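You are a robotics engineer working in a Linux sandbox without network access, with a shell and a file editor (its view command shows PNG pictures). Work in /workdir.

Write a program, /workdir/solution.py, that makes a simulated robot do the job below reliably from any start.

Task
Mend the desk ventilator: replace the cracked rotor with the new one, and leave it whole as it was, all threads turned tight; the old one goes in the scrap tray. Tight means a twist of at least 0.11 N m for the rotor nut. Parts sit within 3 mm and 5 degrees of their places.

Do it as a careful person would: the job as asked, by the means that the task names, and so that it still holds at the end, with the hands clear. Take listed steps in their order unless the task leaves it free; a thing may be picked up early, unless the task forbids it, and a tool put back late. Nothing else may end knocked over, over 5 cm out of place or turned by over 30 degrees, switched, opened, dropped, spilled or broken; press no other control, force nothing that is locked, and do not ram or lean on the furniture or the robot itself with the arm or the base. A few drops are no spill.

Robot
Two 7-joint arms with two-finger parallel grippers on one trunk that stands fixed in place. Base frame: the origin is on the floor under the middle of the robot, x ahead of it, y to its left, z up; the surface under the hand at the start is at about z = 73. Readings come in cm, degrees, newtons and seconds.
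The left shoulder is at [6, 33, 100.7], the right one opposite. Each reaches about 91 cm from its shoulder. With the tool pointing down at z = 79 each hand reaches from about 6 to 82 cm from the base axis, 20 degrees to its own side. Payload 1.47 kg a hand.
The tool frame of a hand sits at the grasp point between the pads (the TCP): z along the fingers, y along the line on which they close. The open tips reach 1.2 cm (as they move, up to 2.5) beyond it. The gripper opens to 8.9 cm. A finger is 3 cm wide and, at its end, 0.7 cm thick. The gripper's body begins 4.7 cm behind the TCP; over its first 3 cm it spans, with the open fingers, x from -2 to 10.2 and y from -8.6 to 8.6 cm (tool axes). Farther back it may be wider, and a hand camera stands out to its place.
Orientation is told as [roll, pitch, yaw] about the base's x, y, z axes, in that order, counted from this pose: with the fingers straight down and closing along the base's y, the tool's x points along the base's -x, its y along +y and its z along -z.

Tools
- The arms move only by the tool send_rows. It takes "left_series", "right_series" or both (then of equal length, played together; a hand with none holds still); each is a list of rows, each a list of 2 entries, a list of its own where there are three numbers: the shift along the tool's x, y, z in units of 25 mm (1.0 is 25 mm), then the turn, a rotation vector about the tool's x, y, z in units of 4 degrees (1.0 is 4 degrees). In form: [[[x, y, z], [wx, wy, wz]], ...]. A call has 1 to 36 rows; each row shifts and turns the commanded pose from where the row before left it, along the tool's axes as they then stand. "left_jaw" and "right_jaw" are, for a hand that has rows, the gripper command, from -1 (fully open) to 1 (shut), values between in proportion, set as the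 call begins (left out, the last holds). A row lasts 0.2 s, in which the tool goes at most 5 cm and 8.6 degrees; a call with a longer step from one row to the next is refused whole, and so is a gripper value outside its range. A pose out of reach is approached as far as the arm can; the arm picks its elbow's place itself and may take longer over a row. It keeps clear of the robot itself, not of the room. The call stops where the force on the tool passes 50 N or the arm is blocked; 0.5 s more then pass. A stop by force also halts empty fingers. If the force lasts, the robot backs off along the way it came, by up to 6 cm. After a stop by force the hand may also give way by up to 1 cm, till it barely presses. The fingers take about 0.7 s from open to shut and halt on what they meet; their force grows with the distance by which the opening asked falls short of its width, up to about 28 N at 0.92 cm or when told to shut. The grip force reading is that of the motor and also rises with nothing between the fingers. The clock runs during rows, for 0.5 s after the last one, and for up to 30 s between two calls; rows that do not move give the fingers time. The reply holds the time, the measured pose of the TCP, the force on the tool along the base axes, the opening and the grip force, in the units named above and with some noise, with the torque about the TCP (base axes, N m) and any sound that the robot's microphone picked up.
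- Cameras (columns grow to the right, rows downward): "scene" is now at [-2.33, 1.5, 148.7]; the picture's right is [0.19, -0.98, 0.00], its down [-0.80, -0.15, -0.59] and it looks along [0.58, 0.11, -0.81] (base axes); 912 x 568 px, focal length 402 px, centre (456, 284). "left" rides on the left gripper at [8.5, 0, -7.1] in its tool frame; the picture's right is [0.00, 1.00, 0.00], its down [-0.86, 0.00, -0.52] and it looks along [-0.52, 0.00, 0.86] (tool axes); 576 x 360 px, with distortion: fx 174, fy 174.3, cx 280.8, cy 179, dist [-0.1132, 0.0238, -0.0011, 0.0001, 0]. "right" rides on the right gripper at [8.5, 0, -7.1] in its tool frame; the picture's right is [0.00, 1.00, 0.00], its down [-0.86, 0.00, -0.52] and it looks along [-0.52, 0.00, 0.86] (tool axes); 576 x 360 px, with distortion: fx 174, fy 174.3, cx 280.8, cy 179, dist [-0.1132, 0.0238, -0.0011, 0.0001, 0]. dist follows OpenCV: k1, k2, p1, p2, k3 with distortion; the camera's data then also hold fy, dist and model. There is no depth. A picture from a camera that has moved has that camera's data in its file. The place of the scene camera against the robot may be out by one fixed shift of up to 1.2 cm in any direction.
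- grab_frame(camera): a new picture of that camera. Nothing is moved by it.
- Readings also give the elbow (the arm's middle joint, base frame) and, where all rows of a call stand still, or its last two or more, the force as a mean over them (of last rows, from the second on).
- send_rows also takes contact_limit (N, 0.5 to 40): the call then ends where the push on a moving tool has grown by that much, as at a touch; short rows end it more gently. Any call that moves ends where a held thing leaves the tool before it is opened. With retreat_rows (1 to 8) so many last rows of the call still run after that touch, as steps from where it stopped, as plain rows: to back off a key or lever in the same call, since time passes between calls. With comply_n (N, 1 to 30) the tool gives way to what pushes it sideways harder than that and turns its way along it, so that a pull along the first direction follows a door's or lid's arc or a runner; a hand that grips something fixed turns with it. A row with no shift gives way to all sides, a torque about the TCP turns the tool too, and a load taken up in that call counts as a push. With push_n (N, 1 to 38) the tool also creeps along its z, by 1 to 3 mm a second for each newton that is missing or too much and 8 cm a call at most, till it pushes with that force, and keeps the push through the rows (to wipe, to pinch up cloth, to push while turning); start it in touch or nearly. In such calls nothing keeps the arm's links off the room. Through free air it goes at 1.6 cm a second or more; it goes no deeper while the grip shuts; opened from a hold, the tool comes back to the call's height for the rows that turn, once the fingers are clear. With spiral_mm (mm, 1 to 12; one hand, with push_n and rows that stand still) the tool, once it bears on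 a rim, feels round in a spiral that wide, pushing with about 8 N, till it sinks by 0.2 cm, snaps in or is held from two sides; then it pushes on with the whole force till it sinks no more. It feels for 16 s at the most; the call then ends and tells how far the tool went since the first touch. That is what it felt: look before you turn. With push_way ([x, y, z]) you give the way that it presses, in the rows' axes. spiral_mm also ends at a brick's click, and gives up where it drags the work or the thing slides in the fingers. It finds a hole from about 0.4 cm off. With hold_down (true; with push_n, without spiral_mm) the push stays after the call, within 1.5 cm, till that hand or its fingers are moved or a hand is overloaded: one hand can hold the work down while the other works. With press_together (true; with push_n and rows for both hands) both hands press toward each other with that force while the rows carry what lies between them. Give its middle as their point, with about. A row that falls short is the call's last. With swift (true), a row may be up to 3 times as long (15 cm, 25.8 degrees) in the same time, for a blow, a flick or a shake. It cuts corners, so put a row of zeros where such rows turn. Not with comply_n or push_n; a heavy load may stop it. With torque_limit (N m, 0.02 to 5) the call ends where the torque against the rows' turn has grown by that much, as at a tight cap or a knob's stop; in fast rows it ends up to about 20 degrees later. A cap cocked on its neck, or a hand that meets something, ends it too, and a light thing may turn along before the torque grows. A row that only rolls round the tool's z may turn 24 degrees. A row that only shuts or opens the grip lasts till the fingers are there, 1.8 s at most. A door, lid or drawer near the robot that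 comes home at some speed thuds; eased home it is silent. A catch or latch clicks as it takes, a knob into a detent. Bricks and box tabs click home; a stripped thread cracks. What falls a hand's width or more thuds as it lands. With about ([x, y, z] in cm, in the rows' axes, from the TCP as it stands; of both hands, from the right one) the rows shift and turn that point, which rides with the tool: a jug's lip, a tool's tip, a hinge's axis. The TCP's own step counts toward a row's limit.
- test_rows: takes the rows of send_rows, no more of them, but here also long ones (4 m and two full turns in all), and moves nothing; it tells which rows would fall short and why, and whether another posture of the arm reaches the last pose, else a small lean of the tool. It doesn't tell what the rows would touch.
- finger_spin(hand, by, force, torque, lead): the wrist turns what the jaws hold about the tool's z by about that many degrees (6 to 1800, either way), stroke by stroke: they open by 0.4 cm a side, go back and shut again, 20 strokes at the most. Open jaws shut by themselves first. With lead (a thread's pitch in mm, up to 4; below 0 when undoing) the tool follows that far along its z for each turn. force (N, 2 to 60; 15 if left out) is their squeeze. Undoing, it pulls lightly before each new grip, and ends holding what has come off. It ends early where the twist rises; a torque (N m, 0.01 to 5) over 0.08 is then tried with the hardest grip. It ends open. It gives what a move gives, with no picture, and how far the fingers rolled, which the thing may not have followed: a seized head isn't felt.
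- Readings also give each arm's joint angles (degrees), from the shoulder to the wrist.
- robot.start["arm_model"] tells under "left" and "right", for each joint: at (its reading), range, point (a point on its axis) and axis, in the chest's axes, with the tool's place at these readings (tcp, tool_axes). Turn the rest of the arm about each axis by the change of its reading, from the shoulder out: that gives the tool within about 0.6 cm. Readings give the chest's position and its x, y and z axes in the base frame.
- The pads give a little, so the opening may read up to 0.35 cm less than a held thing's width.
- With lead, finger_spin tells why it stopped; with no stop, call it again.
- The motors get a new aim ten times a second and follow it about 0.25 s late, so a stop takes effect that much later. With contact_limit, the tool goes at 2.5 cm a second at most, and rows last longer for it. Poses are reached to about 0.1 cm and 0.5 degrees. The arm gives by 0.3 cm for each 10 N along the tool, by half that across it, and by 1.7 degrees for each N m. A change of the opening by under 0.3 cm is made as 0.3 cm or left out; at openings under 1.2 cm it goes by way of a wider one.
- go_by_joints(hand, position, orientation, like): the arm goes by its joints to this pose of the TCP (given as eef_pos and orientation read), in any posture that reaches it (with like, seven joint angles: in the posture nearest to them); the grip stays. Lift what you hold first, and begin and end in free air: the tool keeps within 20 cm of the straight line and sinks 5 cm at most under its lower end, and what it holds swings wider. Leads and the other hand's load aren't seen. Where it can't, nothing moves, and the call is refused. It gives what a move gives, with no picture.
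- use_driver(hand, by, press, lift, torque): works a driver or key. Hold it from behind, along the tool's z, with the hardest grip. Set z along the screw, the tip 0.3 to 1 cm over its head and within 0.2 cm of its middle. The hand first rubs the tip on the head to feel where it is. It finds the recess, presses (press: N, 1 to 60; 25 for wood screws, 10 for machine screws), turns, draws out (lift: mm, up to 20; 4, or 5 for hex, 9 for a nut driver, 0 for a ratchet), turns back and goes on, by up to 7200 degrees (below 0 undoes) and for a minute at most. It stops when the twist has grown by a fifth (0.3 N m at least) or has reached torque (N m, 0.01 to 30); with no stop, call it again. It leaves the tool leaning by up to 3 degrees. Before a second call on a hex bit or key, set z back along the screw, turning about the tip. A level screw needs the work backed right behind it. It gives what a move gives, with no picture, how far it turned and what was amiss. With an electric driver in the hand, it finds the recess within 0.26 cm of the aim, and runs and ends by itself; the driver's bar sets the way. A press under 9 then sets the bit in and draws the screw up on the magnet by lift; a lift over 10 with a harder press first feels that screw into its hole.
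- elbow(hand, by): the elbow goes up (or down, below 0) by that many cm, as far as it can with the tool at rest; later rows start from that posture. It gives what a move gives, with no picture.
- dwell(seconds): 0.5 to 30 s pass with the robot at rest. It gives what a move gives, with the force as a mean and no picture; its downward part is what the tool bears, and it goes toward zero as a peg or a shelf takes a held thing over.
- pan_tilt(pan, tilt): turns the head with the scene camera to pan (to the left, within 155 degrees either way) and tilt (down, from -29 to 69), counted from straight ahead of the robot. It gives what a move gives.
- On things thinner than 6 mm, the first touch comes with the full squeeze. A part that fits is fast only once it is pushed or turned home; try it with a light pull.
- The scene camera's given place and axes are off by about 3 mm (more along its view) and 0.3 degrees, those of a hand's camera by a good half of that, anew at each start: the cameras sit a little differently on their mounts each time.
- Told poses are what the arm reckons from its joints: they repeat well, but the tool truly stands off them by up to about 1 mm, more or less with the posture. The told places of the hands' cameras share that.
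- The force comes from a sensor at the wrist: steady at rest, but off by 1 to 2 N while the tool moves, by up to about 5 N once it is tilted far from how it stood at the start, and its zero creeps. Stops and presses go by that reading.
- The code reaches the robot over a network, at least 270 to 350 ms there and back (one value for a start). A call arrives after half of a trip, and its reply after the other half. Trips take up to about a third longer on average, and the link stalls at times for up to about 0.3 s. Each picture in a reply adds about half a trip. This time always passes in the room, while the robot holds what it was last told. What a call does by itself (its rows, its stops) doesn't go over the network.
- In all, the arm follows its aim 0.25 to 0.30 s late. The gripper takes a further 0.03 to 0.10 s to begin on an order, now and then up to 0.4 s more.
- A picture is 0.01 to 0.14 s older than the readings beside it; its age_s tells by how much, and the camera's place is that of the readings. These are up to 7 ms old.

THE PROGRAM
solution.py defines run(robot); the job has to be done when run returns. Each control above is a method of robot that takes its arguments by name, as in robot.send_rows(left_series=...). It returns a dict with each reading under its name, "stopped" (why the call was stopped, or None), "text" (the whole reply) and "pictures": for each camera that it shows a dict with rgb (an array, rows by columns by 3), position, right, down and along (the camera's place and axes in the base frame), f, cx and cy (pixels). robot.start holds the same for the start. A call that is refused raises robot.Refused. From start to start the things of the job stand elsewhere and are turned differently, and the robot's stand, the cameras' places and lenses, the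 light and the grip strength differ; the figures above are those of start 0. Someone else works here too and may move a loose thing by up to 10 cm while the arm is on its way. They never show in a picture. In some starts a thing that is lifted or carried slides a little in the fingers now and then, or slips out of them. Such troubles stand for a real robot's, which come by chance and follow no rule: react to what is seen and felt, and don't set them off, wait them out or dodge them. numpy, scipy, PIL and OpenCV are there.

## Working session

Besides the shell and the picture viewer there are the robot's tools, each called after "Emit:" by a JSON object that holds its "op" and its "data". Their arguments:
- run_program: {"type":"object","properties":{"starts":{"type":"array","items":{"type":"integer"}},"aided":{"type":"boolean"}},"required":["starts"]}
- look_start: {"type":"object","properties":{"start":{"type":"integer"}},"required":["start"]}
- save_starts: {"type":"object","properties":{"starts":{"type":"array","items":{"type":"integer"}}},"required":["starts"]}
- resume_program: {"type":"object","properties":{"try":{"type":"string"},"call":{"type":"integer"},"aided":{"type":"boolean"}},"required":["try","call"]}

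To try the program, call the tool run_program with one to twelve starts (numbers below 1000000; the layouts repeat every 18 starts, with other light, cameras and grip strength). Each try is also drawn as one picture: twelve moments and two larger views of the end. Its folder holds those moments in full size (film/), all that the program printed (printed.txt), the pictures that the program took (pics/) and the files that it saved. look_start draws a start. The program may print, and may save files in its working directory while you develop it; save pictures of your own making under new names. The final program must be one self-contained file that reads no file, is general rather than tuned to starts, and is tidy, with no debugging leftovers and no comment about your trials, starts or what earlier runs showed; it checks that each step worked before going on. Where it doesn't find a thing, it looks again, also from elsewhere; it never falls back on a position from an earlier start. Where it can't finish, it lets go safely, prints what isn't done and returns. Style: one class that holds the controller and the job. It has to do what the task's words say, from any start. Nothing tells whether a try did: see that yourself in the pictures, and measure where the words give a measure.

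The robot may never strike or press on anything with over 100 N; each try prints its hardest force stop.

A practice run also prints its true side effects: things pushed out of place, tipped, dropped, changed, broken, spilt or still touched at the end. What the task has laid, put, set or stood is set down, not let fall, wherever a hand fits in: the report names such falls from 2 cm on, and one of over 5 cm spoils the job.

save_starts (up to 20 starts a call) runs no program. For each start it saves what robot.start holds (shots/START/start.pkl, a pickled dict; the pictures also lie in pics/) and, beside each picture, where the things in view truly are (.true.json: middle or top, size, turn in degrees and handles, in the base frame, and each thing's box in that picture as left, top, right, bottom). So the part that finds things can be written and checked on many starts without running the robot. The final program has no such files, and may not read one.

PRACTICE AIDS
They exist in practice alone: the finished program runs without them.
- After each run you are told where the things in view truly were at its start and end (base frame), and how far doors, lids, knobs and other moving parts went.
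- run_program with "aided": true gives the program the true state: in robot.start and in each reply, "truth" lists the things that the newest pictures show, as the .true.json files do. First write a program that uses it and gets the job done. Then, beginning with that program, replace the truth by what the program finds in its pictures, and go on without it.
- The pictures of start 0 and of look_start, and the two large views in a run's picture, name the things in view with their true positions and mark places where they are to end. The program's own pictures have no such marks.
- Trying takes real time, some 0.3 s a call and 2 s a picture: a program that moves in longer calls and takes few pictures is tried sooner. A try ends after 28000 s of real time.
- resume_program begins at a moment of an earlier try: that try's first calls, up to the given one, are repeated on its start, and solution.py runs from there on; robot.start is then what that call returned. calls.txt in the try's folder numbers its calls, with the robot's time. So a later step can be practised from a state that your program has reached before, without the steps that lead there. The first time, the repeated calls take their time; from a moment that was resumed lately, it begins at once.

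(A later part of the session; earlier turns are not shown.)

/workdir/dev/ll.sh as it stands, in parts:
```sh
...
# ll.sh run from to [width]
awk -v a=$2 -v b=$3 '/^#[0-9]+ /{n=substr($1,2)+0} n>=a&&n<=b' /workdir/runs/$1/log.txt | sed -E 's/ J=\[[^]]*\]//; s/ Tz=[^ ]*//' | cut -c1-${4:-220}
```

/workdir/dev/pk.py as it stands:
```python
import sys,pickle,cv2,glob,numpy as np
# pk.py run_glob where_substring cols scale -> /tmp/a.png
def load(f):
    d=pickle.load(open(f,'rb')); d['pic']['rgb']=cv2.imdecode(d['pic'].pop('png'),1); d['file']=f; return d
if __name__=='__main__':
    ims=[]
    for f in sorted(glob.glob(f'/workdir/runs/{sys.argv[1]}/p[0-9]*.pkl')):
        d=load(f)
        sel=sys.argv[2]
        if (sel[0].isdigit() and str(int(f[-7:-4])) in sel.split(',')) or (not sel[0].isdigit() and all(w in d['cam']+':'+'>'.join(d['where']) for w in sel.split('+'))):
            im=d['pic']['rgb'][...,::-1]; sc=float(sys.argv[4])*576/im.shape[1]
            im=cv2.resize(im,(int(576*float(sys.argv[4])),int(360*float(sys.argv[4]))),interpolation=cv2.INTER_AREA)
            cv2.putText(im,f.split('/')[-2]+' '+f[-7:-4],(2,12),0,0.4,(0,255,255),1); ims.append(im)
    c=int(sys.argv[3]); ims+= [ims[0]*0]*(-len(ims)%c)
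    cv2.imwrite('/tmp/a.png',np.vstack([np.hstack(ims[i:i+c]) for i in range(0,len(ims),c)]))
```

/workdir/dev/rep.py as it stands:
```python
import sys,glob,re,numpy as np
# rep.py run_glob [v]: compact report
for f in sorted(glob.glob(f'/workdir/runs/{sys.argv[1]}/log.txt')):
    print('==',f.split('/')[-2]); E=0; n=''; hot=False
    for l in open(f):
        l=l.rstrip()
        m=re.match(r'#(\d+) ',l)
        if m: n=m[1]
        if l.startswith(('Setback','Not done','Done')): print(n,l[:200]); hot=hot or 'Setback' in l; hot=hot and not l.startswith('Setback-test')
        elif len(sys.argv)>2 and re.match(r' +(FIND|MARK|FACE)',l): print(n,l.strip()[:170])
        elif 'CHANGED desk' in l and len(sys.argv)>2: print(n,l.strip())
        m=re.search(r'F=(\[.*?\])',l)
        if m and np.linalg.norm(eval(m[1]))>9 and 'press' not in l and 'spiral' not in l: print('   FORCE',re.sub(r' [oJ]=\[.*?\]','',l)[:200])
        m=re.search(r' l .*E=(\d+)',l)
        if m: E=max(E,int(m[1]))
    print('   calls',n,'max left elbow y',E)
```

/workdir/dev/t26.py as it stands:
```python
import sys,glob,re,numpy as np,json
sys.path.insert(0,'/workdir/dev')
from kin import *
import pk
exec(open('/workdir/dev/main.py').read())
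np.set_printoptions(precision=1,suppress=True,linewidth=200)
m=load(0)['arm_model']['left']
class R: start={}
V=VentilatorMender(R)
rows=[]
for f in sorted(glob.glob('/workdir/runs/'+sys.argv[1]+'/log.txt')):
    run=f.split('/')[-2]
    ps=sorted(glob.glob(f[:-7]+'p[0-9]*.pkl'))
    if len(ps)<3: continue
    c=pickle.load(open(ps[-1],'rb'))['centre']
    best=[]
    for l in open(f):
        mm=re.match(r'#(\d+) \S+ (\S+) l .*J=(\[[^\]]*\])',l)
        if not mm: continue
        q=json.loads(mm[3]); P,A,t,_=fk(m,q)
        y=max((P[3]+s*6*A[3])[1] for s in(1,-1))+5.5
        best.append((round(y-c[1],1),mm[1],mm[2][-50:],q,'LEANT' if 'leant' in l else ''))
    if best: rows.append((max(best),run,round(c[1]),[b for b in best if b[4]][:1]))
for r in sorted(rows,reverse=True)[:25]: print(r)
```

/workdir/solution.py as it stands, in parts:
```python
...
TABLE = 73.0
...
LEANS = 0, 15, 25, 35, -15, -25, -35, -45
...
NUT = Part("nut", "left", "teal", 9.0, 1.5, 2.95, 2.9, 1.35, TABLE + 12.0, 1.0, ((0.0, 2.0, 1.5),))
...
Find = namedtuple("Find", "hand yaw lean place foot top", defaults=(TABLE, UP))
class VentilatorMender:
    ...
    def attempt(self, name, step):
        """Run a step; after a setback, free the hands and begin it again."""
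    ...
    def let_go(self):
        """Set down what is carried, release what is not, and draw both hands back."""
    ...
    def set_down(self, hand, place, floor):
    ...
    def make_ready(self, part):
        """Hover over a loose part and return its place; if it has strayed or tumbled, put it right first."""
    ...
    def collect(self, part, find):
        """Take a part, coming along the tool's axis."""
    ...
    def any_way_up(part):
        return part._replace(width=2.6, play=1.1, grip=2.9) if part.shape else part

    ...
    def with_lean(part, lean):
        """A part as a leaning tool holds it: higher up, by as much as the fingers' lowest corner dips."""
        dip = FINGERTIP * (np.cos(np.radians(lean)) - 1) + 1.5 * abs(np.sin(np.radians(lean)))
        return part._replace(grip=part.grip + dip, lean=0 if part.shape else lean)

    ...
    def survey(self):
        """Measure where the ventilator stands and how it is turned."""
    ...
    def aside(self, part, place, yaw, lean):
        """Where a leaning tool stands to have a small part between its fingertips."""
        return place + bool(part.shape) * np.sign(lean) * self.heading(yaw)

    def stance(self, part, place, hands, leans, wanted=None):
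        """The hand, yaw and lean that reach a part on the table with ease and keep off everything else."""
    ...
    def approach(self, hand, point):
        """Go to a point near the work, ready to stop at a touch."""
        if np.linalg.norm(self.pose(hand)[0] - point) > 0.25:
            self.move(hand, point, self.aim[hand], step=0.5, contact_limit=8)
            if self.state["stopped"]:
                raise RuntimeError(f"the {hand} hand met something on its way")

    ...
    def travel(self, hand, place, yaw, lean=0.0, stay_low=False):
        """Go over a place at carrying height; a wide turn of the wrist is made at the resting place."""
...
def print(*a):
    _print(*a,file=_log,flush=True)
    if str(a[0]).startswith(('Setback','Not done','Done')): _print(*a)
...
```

```bash
cd /workdir && R=$(ls runs | tail -1); python3 dev/rep.py $R v | grep -v tighten; python3 dev/t26.py $R; awk '/^#[0-9]+ /{n=substr($1,2)+0} n<=110' runs/$R/log.txt | grep -v "jaw \|survey" | sed -E 's/fit_nut>//; s/find_loose>find_loose>//; s/make_ready>//; s/ Tz=[^ ]*//' | cut -c1-220 | head -90
```

```text
== 065_start50
16 FIND nut right -315 0 [ 42.01 -30.56] 73.0 [ 0.  0. -1.] true ([42.1, -30.6, 74.0], 180)
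89 FIND nut right -270 0 [ 43.68 -40.89] 73.0 [0. 0. 1.] true ([43.7, -40.9, 74.0], 0)
116 FIND nut left 255 0 [33.94  3.97] 73.0 [0. 0. 1.] true ([34.0, 4.0, 74.0], 0)
127 FIND nut left 255 0 [33.96  3.98] 73.0 [0. 0. 1.] true ([34.0, 4.0, 74.0], 0)
170 Done.
   calls 170 max left elbow y 34
((np.float64(47.3), '4', 'fit_nut>survey>measure>travel>swing', [18, -16, -2, 121, 0, 75, 106], ''), '065_start50', -2, [])
#2 961.4 let_go>withdraw>release>back_off r  p=[43.96,-41.9,105.86] o=[0.2,0.1,120.0] F=[0.7,-0.4,0.3] gap=6.15 J=[-14,-17,0,120,0,78,47] E=-32 
#3 963.0 let_go>rest>swing r  p=[44.06,-41.94,104.02] o=[-0.2,-0.2,90.1] F=[0.5,-0.4,0.4] gap=6.15 J=[-14,-17,1,122,0,75,76] E=-32 
      CLIP [42.9, 4.0, 74.0] 0
      CLIP [45.2, -29.0, 74.0] 0
#9 974.0 look_around>scene l  p=[63.93,-1.99,94.44] o=[0.1,0.2,-89.9] F=[0.2,0.2,-0.1] gap=6.0 J=[29,47,4,52,-4,81,123] E=20 
#10 PIC 2 scene look_around>scene
#11 978.5 examine>look_down>rest l  p=[44.07,22.16,103.87] o=[-0.3,-0.3,-90.4] F=[0.2,0.4,0.0] gap=6.0 J=[17,-16,-1,122,0,75,106] E=34 
#12 981.9 examine>look_down>look_from>travel r  p=[40.67,-21.44,96.94] o=[0.1,0.2,90.0] F=[0.4,-0.1,0.7] gap=6.15 J=[-4,-21,20,136,8,64,102] E=-31 
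#13 PIC 3 right examine>look_down>look_from
#14 985.7 examine>inspect>sight>measure>travel r  p=[42.07,-30.56,96.95] o=[0.2,-0.1,44.8] F=[0.3,-0.4,0.5] gap=6.15 J=[-16,-22,18,137,8,64,132] E=-30 
#15 992.3 examine>inspect>sight>measure>approach r  p=[41.96,-30.58,82.74] o=[-0.1,0.3,45.3] F=[0.5,-0.2,0.8] gap=6.15 J=[-17,-7,21,150,4,37,136] E=-32 
#16 PIC 4 right examine>inspect>sight>measure
      LIE nut [ 42.01 -30.56] [ 0.  0. -1.] true ([42.1, -30.6, 74.0], 180, -175.0)
      FIND nut right -315 0 [ 42.01 -30.56] 73.0 [ 0.  0. -1.] true ([42.1, -30.6, 74.0], 180)
#17 995.1 move_tumbled>free_place>rest>rise>shift r  p=[41.9,-30.6,94.96] o=[-0.2,0.2,45.3] F=[0.8,0.1,0.3] gap=6.15 J=[-16,-21,18,140,7,60,132] E=-30 
#18 997.2 move_tumbled>free_place>rest r  p=[43.95,-42.06,104.01] o=[-0.1,-0.1,44.7] F=[0.7,-0.1,0.4] gap=6.15 J=[-23,-18,8,123,2,75,120] E=-31 
#19 PIC 5 scene move_tumbled>free_place>scene
#20 999.8 move_tumbled>collect>travel r  p=[41.94,-30.49,97.05] o=[0.1,-0.1,45.2] F=[0.6,-0.4,0.6] gap=6.15 J=[-16,-22,18,137,8,64,132] E=-30 
#21 1005.2 move_tumbled>collect>approach r  p=[42.01,-30.51,85.94] o=[0.2,-0.1,45.2] F=[0.6,-0.3,0.4] gap=6.15 J=[-17,-12,21,148,6,43,134] E=-31 
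#23 1010.7 move_tumbled>collect>grip>settle>approach r  p=[41.96,-30.45,78.43] o=[-0.2,0.2,45.0] F=[-0.1,0.1,0.6] gap=5.25 J=[-17,1,21,152,-2,28,140] E=-33 
#24 1011.7 move_tumbled>collect>grip>settle r  p=[42.04,-30.55,78.42] o=[-0.2,0.3,44.9] F=[0.3,-0.1,0.2] gap=5.25 J=[-18,1,21,151,-2,28,140] E=-33 
#25 1013.7 move_tumbled>collect>grip r  p=[42.02,-30.63,75.91] o=[-0.2,0.3,44.9] F=[0.6,0.1,0.9] gap=5.25 J=[-17,6,20,151,-6,23,144] E=-34 
#27 1016.8 move_tumbled>collect>take>shift r  p=[41.98,-30.61,76.64] o=[-0.1,0.3,44.9] F=[0.6,0.0,0.4] gap=2.96 J=[-17,5,20,152,-5,24,143] E=-33 
#28 1018.4 move_tumbled>collect>take>rise>shift r  p=[41.96,-30.58,84.03] o=[-0.1,0.3,44.9] F=[0.1,-0.1,0.5] gap=2.96 J=[-16,-9,21,149,4,39,136] E=-31 inhand [-0.02,-0.04,1.93] tilt 180 
#29 1020.7 move_tumbled>travel r  p=[43.55,-41.59,83.98] o=[-0.2,-0.3,87.2] F=[0.5,-0.1,0.2] gap=2.96 J=[-21,-4,8,145,1,39,79] E=-33 inhand [-0.08,-0.04,1.88] tilt 179 
#30 1021.7 move_tumbled>set_down r  p=[43.52,-41.42,83.99] o=[-0.2,-0.3,87.1] F=[0.4,-0.3,0.4] gap=2.96 J=[-21,-4,8,145,1,39,79] E=-33 inhand [-0.01,0.03,1.89] tilt 179 
#31 1025.1 move_tumbled>set_down r  p=[43.47,-41.51,77.85] o=[-0.2,-0.3,87.1] F=[0.5,-0.4,0.6] gap=2.96 J=[-20,6,7,147,-1,27,81] E=-35 inhand [-0.1,-0.02,1.95] tilt 179 
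#32 1028.3 move_tumbled>set_down>touch r  p=[43.48,-41.5,75.88] o=[-0.2,-0.3,87.1] F=[0.6,-0.4,1.2] gap=2.96 J=[-20,9,7,147,-2,24,81] E=-36 inhand [-0.09,-0.01,1.88] tilt 180 ['TOUCH']
#34 1031.1 move_tumbled>set_down>release>back_off r  p=[43.46,-41.51,78.93] o=[-0.2,-0.3,87.1] F=[0.4,-0.3,0.8] gap=4.55 J=[-20,4,7,147,0,29,80] E=-35 
#35 1033.9 move_tumbled>look_down>look_from>travel>rise>shift r  p=[43.59,-41.49,95.05] o=[-0.3,-0.3,87.1] F=[0.5,0.2,0.7] gap=4.55 J=[-20,-15,6,136,2,59,78] E=-31 
#36 1035.6 move_tumbled>look_down>look_from>travel r  p=[43.84,-33.0,95.01] o=[0.3,-0.1,87.5] F=[0.5,-0.1,0.7] gap=4.55 J=[-15,-17,14,136,5,60,89] E=-31 
#38 PIC 6 right move_tumbled>look_down>look_from
      CHANGED rotor nut [42.1, -30.6, 74.0] -175.0 -> [43.5, -41.4, 74.0] -133.0 180
#39 1039.0 move_tumbled>inspect>sight>measure>travel r  p=[43.48,-41.59,95.03] o=[0.0,-0.1,87.2] F=[0.3,0.0,0.4] gap=6.03 J=[-20,-15,6,136,2,60,78] E=-32 
#40 1044.8 move_tumbled>inspect>sight>measure>approach r  p=[43.51,-41.5,82.53] o=[0.1,0.0,87.2] F=[0.5,-0.3,0.4] gap=6.03 J=[-19,-2,7,145,0,36,80] E=-34 
#41 PIC 7 right move_tumbled>inspect>sight>measure
      LIE nut [ 43.49 -41.42] [ 0.  0. -1.] true ([43.5, -41.4, 74.0], 180, -133.0)
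#42 1047.2 move_tumbled>tip>travel r  p=[43.4,-42.25,94.99] o=[-0.3,-25.0,87.6] F=[0.9,0.8,-0.4] gap=6.03 J=[-23,-8,-4,130,24,70,56] E=-34 
#44 1056.3 move_tumbled>tip>grip>settle>approach r  p=[43.36,-43.28,78.45] o=[0.2,-25.0,86.8] F=[1.1,0.4,-0.6] gap=5.25 J=[-22,12,-3,137,33,47,41] E=-38 
#45 1058.2 move_tumbled>tip>grip r  p=[43.37,-42.29,76.3] o=[0.3,-25.0,86.9] F=[1.1,-0.2,-0.4] gap=5.25 J=[-22,14,-2,138,36,44,40] E=-38 
#47 1061.0 move_tumbled>tip>shift r  p=[43.42,-42.35,78.8] o=[0.2,-24.9,86.9] F=[1.1,0.9,-0.4] gap=2.96 J=[-21,10,-3,138,33,47,42] E=-37 inhand [0.1,-0.04,2.49] tilt 180 
#48 1065.0 move_tumbled>tip r  p=[43.41,-39.92,78.75] o=[0.1,49.8,87.3] F=[0.4,0.1,1.8] gap=2.96 J=[13,17,0,138,-58,60,151] E=-30 inhand [0.17,0.01,2.45] tilt 105 
#49 1066.8 move_tumbled>tip>set_down r  p=[43.74,-39.77,78.83] o=[0.0,49.7,87.3] F=[0.2,-0.4,1.9] gap=2.96 J=[13,17,0,137,-58,61,151] E=-30 inhand [0.15,-0.06,2.54] tilt 105 
#50 1068.1 move_tumbled>tip>set_down r  p=[43.55,-39.92,78.27] o=[0.1,49.8,87.3] F=[0.6,0.2,1.6] gap=2.96 J=[13,18,0,137,-58,60,152] E=-30 inhand [0.16,0.05,2.46] tilt 105 
#51 1071.4 move_tumbled>tip>set_down>touch r  p=[43.52,-39.97,76.19] o=[0.0,49.8,87.3] F=[0.1,-0.2,2.4] gap=2.96 J=[11,21,1,136,-60,59,155] E=-30 inhand [0.17,0.02,2.51] tilt 105 ['TOUCH']
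#53 1074.2 move_tumbled>tip>set_down>release>back_off r  p=[43.72,-37.69,78.09] o=[0.0,49.7,87.3] F=[0.1,-0.1,1.7] gap=4.55 J=[13,19,3,135,-56,62,153] E=-29 
#54 1076.8 move_tumbled>tip>rise>shift r  p=[43.68,-37.59,95.04] o=[-0.1,49.6,87.3] F=[0.5,-0.1,1.9] gap=4.55 J=[14,-4,5,133,-46,79,132] E=-32 
#55 1079.2 move_tumbled>look_down>look_from>travel r  p=[43.95,-32.86,94.96] o=[0.2,0.7,87.2] F=[0.7,-0.1,0.4] gap=4.55 J=[12,-16,-11,136,-4,60,97] E=-35 
#57 PIC 8 right move_tumbled>look_down>look_from
      CHANGED rotor nut [43.5, -41.4, 74.0] -133.0 -> [43.3, -41.3, 74.5] 178.0 90
#58 1082.6 move_tumbled>inspect>sight>measure>travel r  p=[43.46,-41.44,95.01] o=[-0.2,0.0,87.2] F=[0.5,0.0,0.7] gap=6.03 J=[7,-16,-18,136,-6,60,85] E=-35 
#59 1088.4 move_tumbled>inspect>sight>measure>approach r  p=[43.47,-41.48,82.77] o=[0.3,0.1,87.2] F=[0.7,0.3,0.2] gap=6.03 J=[6,-2,-19,145,-2,37,81] E=-34 
#60 PIC 9 right move_tumbled>inspect>sight>measure
      LIE nut [ 43.25 -41.29] [-0. -1.  0.] true ([43.3, -41.3, 74.5], 90, 178.0)
#61 1090.8 move_tumbled>tip>travel r  p=[43.16,-42.12,95.07] o=[-0.5,-24.8,90.2] F=[1.0,0.1,0.0] gap=6.03 J=[3,-9,-28,129,20,70,57] E=-36 
#63 1099.7 move_tumbled>tip>grip>settle>approach r  p=[43.17,-42.99,78.42] o=[0.2,-24.9,89.9] F=[0.6,0.5,0.2] gap=5.25 J=[5,14,-30,136,39,51,35] E=-35 
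#64 1100.7 move_tumbled>tip>grip>settle r  p=[43.31,-43.21,78.54] o=[0.1,-24.8,89.9] F=[0.6,0.3,0.0] gap=5.25 J=[4,14,-30,135,38,51,35] E=-35 
#65 1101.9 move_tumbled>tip>grip>settle r  p=[43.3,-43.2,78.54] o=[0.1,-24.8,89.9] F=[0.6,0.3,0.0] gap=5.25 J=[4,14,-30,135,38,51,35] E=-35 
#66 1103.7 move_tumbled>tip>grip r  p=[43.16,-42.08,76.32] o=[0.1,-24.8,89.9] F=[0.6,0.1,-0.3] gap=5.25 J=[5,17,-28,136,43,48,32] E=-34 
#68 1106.6 move_tumbled>tip>shift r  p=[43.21,-42.11,78.85] o=[0.1,-24.8,89.9] F=[0.9,0.0,-0.1] gap=2.96 J=[6,12,-30,137,38,50,36] E=-35 inhand [0.13,0.01,1.98] tilt 92 
#69 1109.8 move_tumbled>tip r  p=[43.23,-39.7,78.83] o=[-0.2,49.9,90.0] F=[0.7,-0.2,1.6] gap=2.93 J=[41,17,-28,140,-54,53,148] E=-26 inhand [0.09,-0.06,2.02] tilt 17 
#70 1110.8 move_tumbled>tip>set_down r  p=[43.24,-39.82,78.79] o=[-0.2,49.8,90.0] F=[0.5,-0.2,1.5] gap=2.93 J=[41,17,-28,140,-54,53,147] E=-26 inhand [0.11,0.05,1.97] tilt 17 
#71 1111.8 move_tumbled>tip>set_down r  p=[43.23,-39.71,78.34] o=[-0.2,49.8,90.1] F=[1.0,-0.3,1.6] gap=2.93 J=[41,18,-28,140,-54,52,148] E=-26 inhand [0.08,0.04,2.01] tilt 17 
#72 1115.7 move_tumbled>tip>set_down>touch r  p=[43.24,-39.64,75.75] o=[-0.1,49.8,90.1] F=[0.9,-0.3,2.0] gap=2.93 J=[40,23,-27,139,-54,49,150] E=-25 inhand [0.13,0.05,1.93] tilt 17 ['TOUCH']
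#74 1118.5 move_tumbled>tip>set_down>release>back_off r  p=[43.22,-37.28,77.69] o=[-0.2,49.7,90.1] F=[0.0,-0.1,1.6] gap=4.52 J=[42,20,-26,139,-51,54,149] E=-25 
#75 1121.1 move_tumbled>tip>rise>shift r  p=[43.19,-37.39,94.98] o=[-0.2,49.7,90.1] F=[0.2,-0.6,1.4] gap=4.52 J=[44,-7,-23,136,-49,80,133] E=-34 
#76 1123.5 move_tumbled>look_down>look_from>travel r  p=[43.67,-32.77,95.0] o=[0.2,0.1,87.0] F=[0.4,-0.4,0.6] gap=4.52 J=[44,-22,-40,136,-16,62,107] E=-41 
#78 PIC 10 right move_tumbled>look_down>look_from
      CHANGED rotor nut [43.3, -41.3, 74.5] 178.0 -> [43.7, -40.9, 74.0] 111.0 0
#79 1126.9 move_tumbled>inspect>sight>measure>travel r  p=[43.24,-41.33,95.03] o=[0.2,0.0,87.1] F=[0.6,0.0,1.1] gap=6.03 J=[40,-24,-48,135,-20,63,97] E=-42 
#80 1132.8 move_tumbled>inspect>sight>measure>approach r  p=[43.29,-41.36,82.55] o=[-0.1,0.1,87.1] F=[0.4,0.0,0.7] gap=6.03 J=[47,-5,-61,146,-7,36,86] E=-36 
#81 PIC 11 right move_tumbled>inspect>sight>measure
      LIE nut [ 43.67 -40.91] [0. 0. 1.] true ([43.7, -40.9, 74.0], 0, 111.0)
#82 1135.8 move_tumbled>rest>rise>shift r  p=[43.24,-41.33,95.02] o=[-0.4,0.1,87.6] F=[0.2,-0.2,0.7] gap=6.03 J=[41,-25,-49,136,-21,63,97] E=-42 
#83 1137.4 move_tumbled>rest r  p=[44.01,-41.99,104.0] o=[0.0,0.1,87.2] F=[0.2,-0.1,0.9] gap=6.03 J=[41,-26,-45,122,-19,78,96] E=-42 
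#84 PIC 12 scene look_around>scene
#85 1140.3 examine>look_down>look_from>travel r  p=[42.06,-31.6,96.95] o=[0.3,-0.1,90.0] F=[0.5,-0.6,0.6] gap=6.03 J=[44,-27,-37,137,-17,66,107] E=-42 
#86 PIC 13 right examine>look_down>look_from
#87 1142.5 examine>inspect>sight>measure>travel r  p=[43.64,-40.99,96.97] o=[-0.1,-0.3,90.0] F=[0.5,-0.1,0.5] gap=6.03 J=[41,-25,-47,133,-20,66,94] E=-42 
#88 1149.1 examine>inspect>sight>measure>approach r  p=[43.66,-40.99,82.73] o=[-0.1,0.3,90.0] F=[0.2,-0.5,0.7] gap=6.03 J=[48,-4,-60,145,-7,37,83] E=-36 
#89 PIC 14 right examine>inspect>sight>measure
      LIE nut [ 43.68 -40.89] [0. 0. 1.] true ([43.7, -40.9, 74.0], 0, 111.0)
      FIND nut right -270 0 [ 43.68 -40.89] 73.0 [0. 0. 1.] true ([43.7, -40.9, 74.0], 0)
#90 1152.0 fetch>free_place>rest>rise>shift r  p=[43.66,-41.04,95.03] o=[-0.3,0.2,90.0] F=[0.6,0.0,0.3] gap=6.03 J=[42,-24,-49,135,-21,63,95] E=-42 
#91 1153.8 fetch>free_place>rest r  p=[44.03,-41.89,103.99] o=[0.1,0.0,89.9] F=[0.7,-0.3,0.6] gap=6.03 J=[42,-26,-46,122,-19,78,94] E=-42 
#92 PIC 15 scene fetch>free_place>scene
#93 1155.8 fetch>collect>travel r  p=[43.64,-41.0,96.96] o=[0.2,0.1,89.9] F=[-0.2,-0.4,0.7] gap=6.03 J=[42,-25,-48,132,-20,67,95] E=-42 
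#94 1161.3 fetch>collect>approach r  p=[43.66,-40.8,85.89] o=[-0.1,0.0,89.9] F=[0.2,0.1,1.0] gap=6.03 J=[47,-12,-59,143,-15,44,90] E=-39 
#96 1166.5 fetch>collect>grip>settle>approach r  p=[43.68,-40.89,78.41] o=[-0.2,0.0,89.9] F=[-0.1,-0.5,0.5] gap=5.25 J=[50,10,-60,146,17,30,66] E=-30 
#97 1168.6 fetch>collect>grip r  p=[43.69,-40.78,75.85] o=[-0.1,0.0,90.1] F=[0.5,-0.5,0.8] gap=5.25 J=[43,16,-51,146,28,27,58] E=-28 
```

```bash
cd /workdir && cat > dev/wall.py <<'E'

class WallTest(Resumed):
    def fit_nut(s):
        s.survey()
        for target in TARGETS:
            target=np.array(target,float); s.chart=None; s.misses=[]
            place=s.make_ready(NUT); s.chart=None
            hand,yaw,lean=s.stance(NUT,target,['left'],LEANS)
            print('Setback-test placing',target,yaw,lean)
            part=s.with_lean(s.any_way_up(NUT),lean)
            try:
                s.collect(part,Find(hand,yaw,lean,place))
                spot=s.aside(part,target,yaw,lean)
                s.travel(hand,spot-(0,3),yaw,lean); s.approach(hand,(*spot,TABLE+8)); s.set_down(hand,spot,TABLE)
            except RuntimeError as e: print('Setback-test placing failed',e)
            s.let_go()
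            ok=s.attempt('fetch from wall',lambda:(s.survey(),s.make_ready(NUT)))
            print('Setback-test',target,ok)
            if not ok: break
Main=WallTest
TARGETS=[(46,46.5),(58,46.5),(41,42),(33.8,46.7)]
E
python3 dev/mkres.py 063_start50:29:7:8; cat dev/wall.py >> solution.py; sed -n 188,192p runs/063_start50/calls.txt
```

```text
063_start50 ['#191'] 605.6
188 602.8 s send_rows
189 605.6 s send_rows
190 606.0 s grab_frame
191 606.6 s grab_frame
192 607.2 s grab_frame
```

Emit:
{"op": "resume_program", "data": {"try": "063_start50", "call": 189, "aided": true}}

```text
start 50: the program ran to its end; ended at 1588 s after 426 calls; force stops 0; side effects: none; picture: runs/066_start50/film.png
truly, at the start (base frame, cm): new rotor middle [53.9, 22.8, 74.4], turned -104.0 degrees; front guard middle [64.0, -2.0, 87.9], turned -90.0 degrees; rotor nut middle [64.0, -2.0, 86.0], turned -90.0 degrees; guard clip middle [64.0, 8.8, 87.2], turned -90.0 degrees; guard clip middle [64.0, -12.8, 87.2], turned -90.0 degrees; cracked rotor middle [64.0, -2.6, 83.6], turned -90.0 degrees; scrap top [81.3, 22.7, 73.4], turned -84.0 degrees; divider middle [69.0, -48.3, 78.2], turned -90.0 degrees; divider middle [69.0, -45.5, 78.2], turned -90.0 degrees
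truly, at the end (base frame, cm): new rotor middle [64.3, -2.5, 83.6], turned -59.0 degrees; front guard middle [40.6, -13.8, 75.4], turned -120.0 degrees; rotor nut middle [43.2, 12.3, 74.0], turned 176.0 degrees; guard clip middle [43.0, 4.0, 74.0], turned -105.0 degrees; guard clip middle [45.0, -29.0, 74.0], turned -90.0 degrees; cracked rotor middle [81.7, 22.2, 74.8], turned -67.0 degrees; scrap top [81.3, 22.7, 73.4], turned -84.0 degrees; tomato paste can middle [58.7, -34.6, 77.8], turned -73.0 degrees; herring can middle [58.7, -26.3, 77.8], turned -56.0 degrees; tomato paste can middle [67.0, -34.6, 77.8], turned -88.0 degrees; divider middle [69.0, -42.7, 78.2], turned -90.0 degrees; divider middle [69.0, -45.5, 78.2], turned -90.0 degrees; divider middle [69.0, -48.3, 78.2], turned -90.0 degrees; tomato paste can middle [67.0, -26.3, 77.8], turned -100.0 degrees; divider block middle [69.0, -45.5, 74.2], turned 0.0 degrees; card tray middle [67.0, -30.5, 74.7], turned -90.0 degrees
Setback-test placing [46.  46.5] 90 -25
Setback-test [46.  46.5] True
Setback-test placing [58.  46.5] 90 -25
Setback-test placing failed the nut is not in the fingers
Setback in 'fetch from wall': the fingers met something beside the nut
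Setback-test [58.  46.5] True
Setback-test placing [41. 42.] 150 -15
Setback-test [41. 42.] True
Setback-test placing [33.8 46.7] 90 -25
Setback-test [33.8 46.7] True
Done.
```

```bash
cd /workdir && R=$(ls runs | tail -1); python3 dev/rep.py $R v | grep -v tighten; python3 dev/t26.py $R; grep -E "leant|out of reach" runs/$R/log.txt | cut -c1-330 | head
```

```text
== 066_start50
14 FIND nut left 270 0 [42.99 12.65] 73.0 [0. 0. 1.] true ([43.0, 12.6, 74.0], 0)
14 Setback-test placing [46.  46.5] 90 -25
47 FIND nut left 90 -25 [46.04 46.33] 73.0 [0 0 1] true ([45.9, 46.5, 74.0], 0)
74 FIND nut left 270 0 [43.1  12.42] 73.0 [0. 0. 1.] true ([43.1, 12.4, 74.0], 0)
74 Setback-test [46.  46.5] True
81 FIND nut left 270 0 [43.13 12.43] 73.0 [0. 0. 1.] true ([43.1, 12.4, 74.0], 0)
81 Setback-test placing [58.  46.5] 90 -25
92 Setback-test placing failed the nut is not in the fingers
105 FIND nut left 15 -45 [54.28 -4.2 ] 73.0 [0 0 1] true ([54.1, -4.2, 74.5], 90)
   FORCE #113 876.2 fit_nut>make_ready>fetch>collect>grip>settle l  p=[51.66,-5.08,78.24] F=[-1.5,-1.9,9.5] Tz=0.1 gap=5.19 E=21
114 Setback in 'fetch from wall': the fingers met something beside the nut
129 FIND nut left 0 -45 [54.31 -4.08] 73.0 [0 0 1] true ([54.1, -4.2, 74.5], 90)
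160 FIND nut left 270 0 [41.17 12.75] 73.0 [-0.8  0.6  0. ] true ([41.2, 12.7, 74.5], 90)
190 FIND nut right -225 0 [34.22  1.48] 73.0 [-0.3  0.9  0. ] true ([34.2, 1.5, 74.5], 90)
253 FIND nut right -270 0 [ 44.03 -41.27] 73.0 [0. 0. 1.] true ([44.1, -41.3, 74.0], 0)
281 FIND nut left 255 0 [34.07  3.98] 73.0 [0. 0. 1.] true ([34.1, 4.0, 74.0], 0)
281 Setback-test [58.  46.5] True
289 FIND nut left 255 0 [34.1  4. ] 73.0 [0. 0. 1.] true ([34.1, 4.0, 74.0], 0)
289 Setback-test placing [41. 42.] 150 -15
322 FIND nut left 105 -15 [41.11 42.03] 73.0 [0 0 1] true ([41.0, 42.1, 74.0], 0)
351 FIND nut left 270 0 [43.1  12.69] 73.0 [0. 0. 1.] true ([43.1, 12.7, 74.0], 0)
351 Setback-test [41. 42.] True
359 FIND nut left 270 0 [43.08 12.67] 73.0 [0. 0. 1.] true ([43.1, 12.7, 74.0], 0)
359 Setback-test placing [33.8 46.7] 90 -25
393 FIND nut left 90 -25 [33.95 46.4 ] 73.0 [0 0 1] true ([33.8, 46.6, 74.0], 0)
422 FIND nut left 270 0 [43.15 12.32] 73.0 [0. 0. 1.] true ([43.2, 12.3, 74.0], 0)
422 Setback-test [33.8 46.7] True
426 Done.
   calls 426 max left elbow y 36
((np.float64(49.0), '372', 'fit_nut>travel', [8, -37, -8, 155, -33, 67, -74], ''), '066_start50', -2, [])
```

```bash
cd /workdir && cp dev/main.py dev/main_v8.py; (cat dev/main.py dev/log.py dev/fumble.py; echo "SEED=23; COUNT=3; WEIGHTS=[2,2,0.3,1.5,0.2,0.2,2,0.3,1.5,1.5]") > solution.py
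```

```text
(no output)
```

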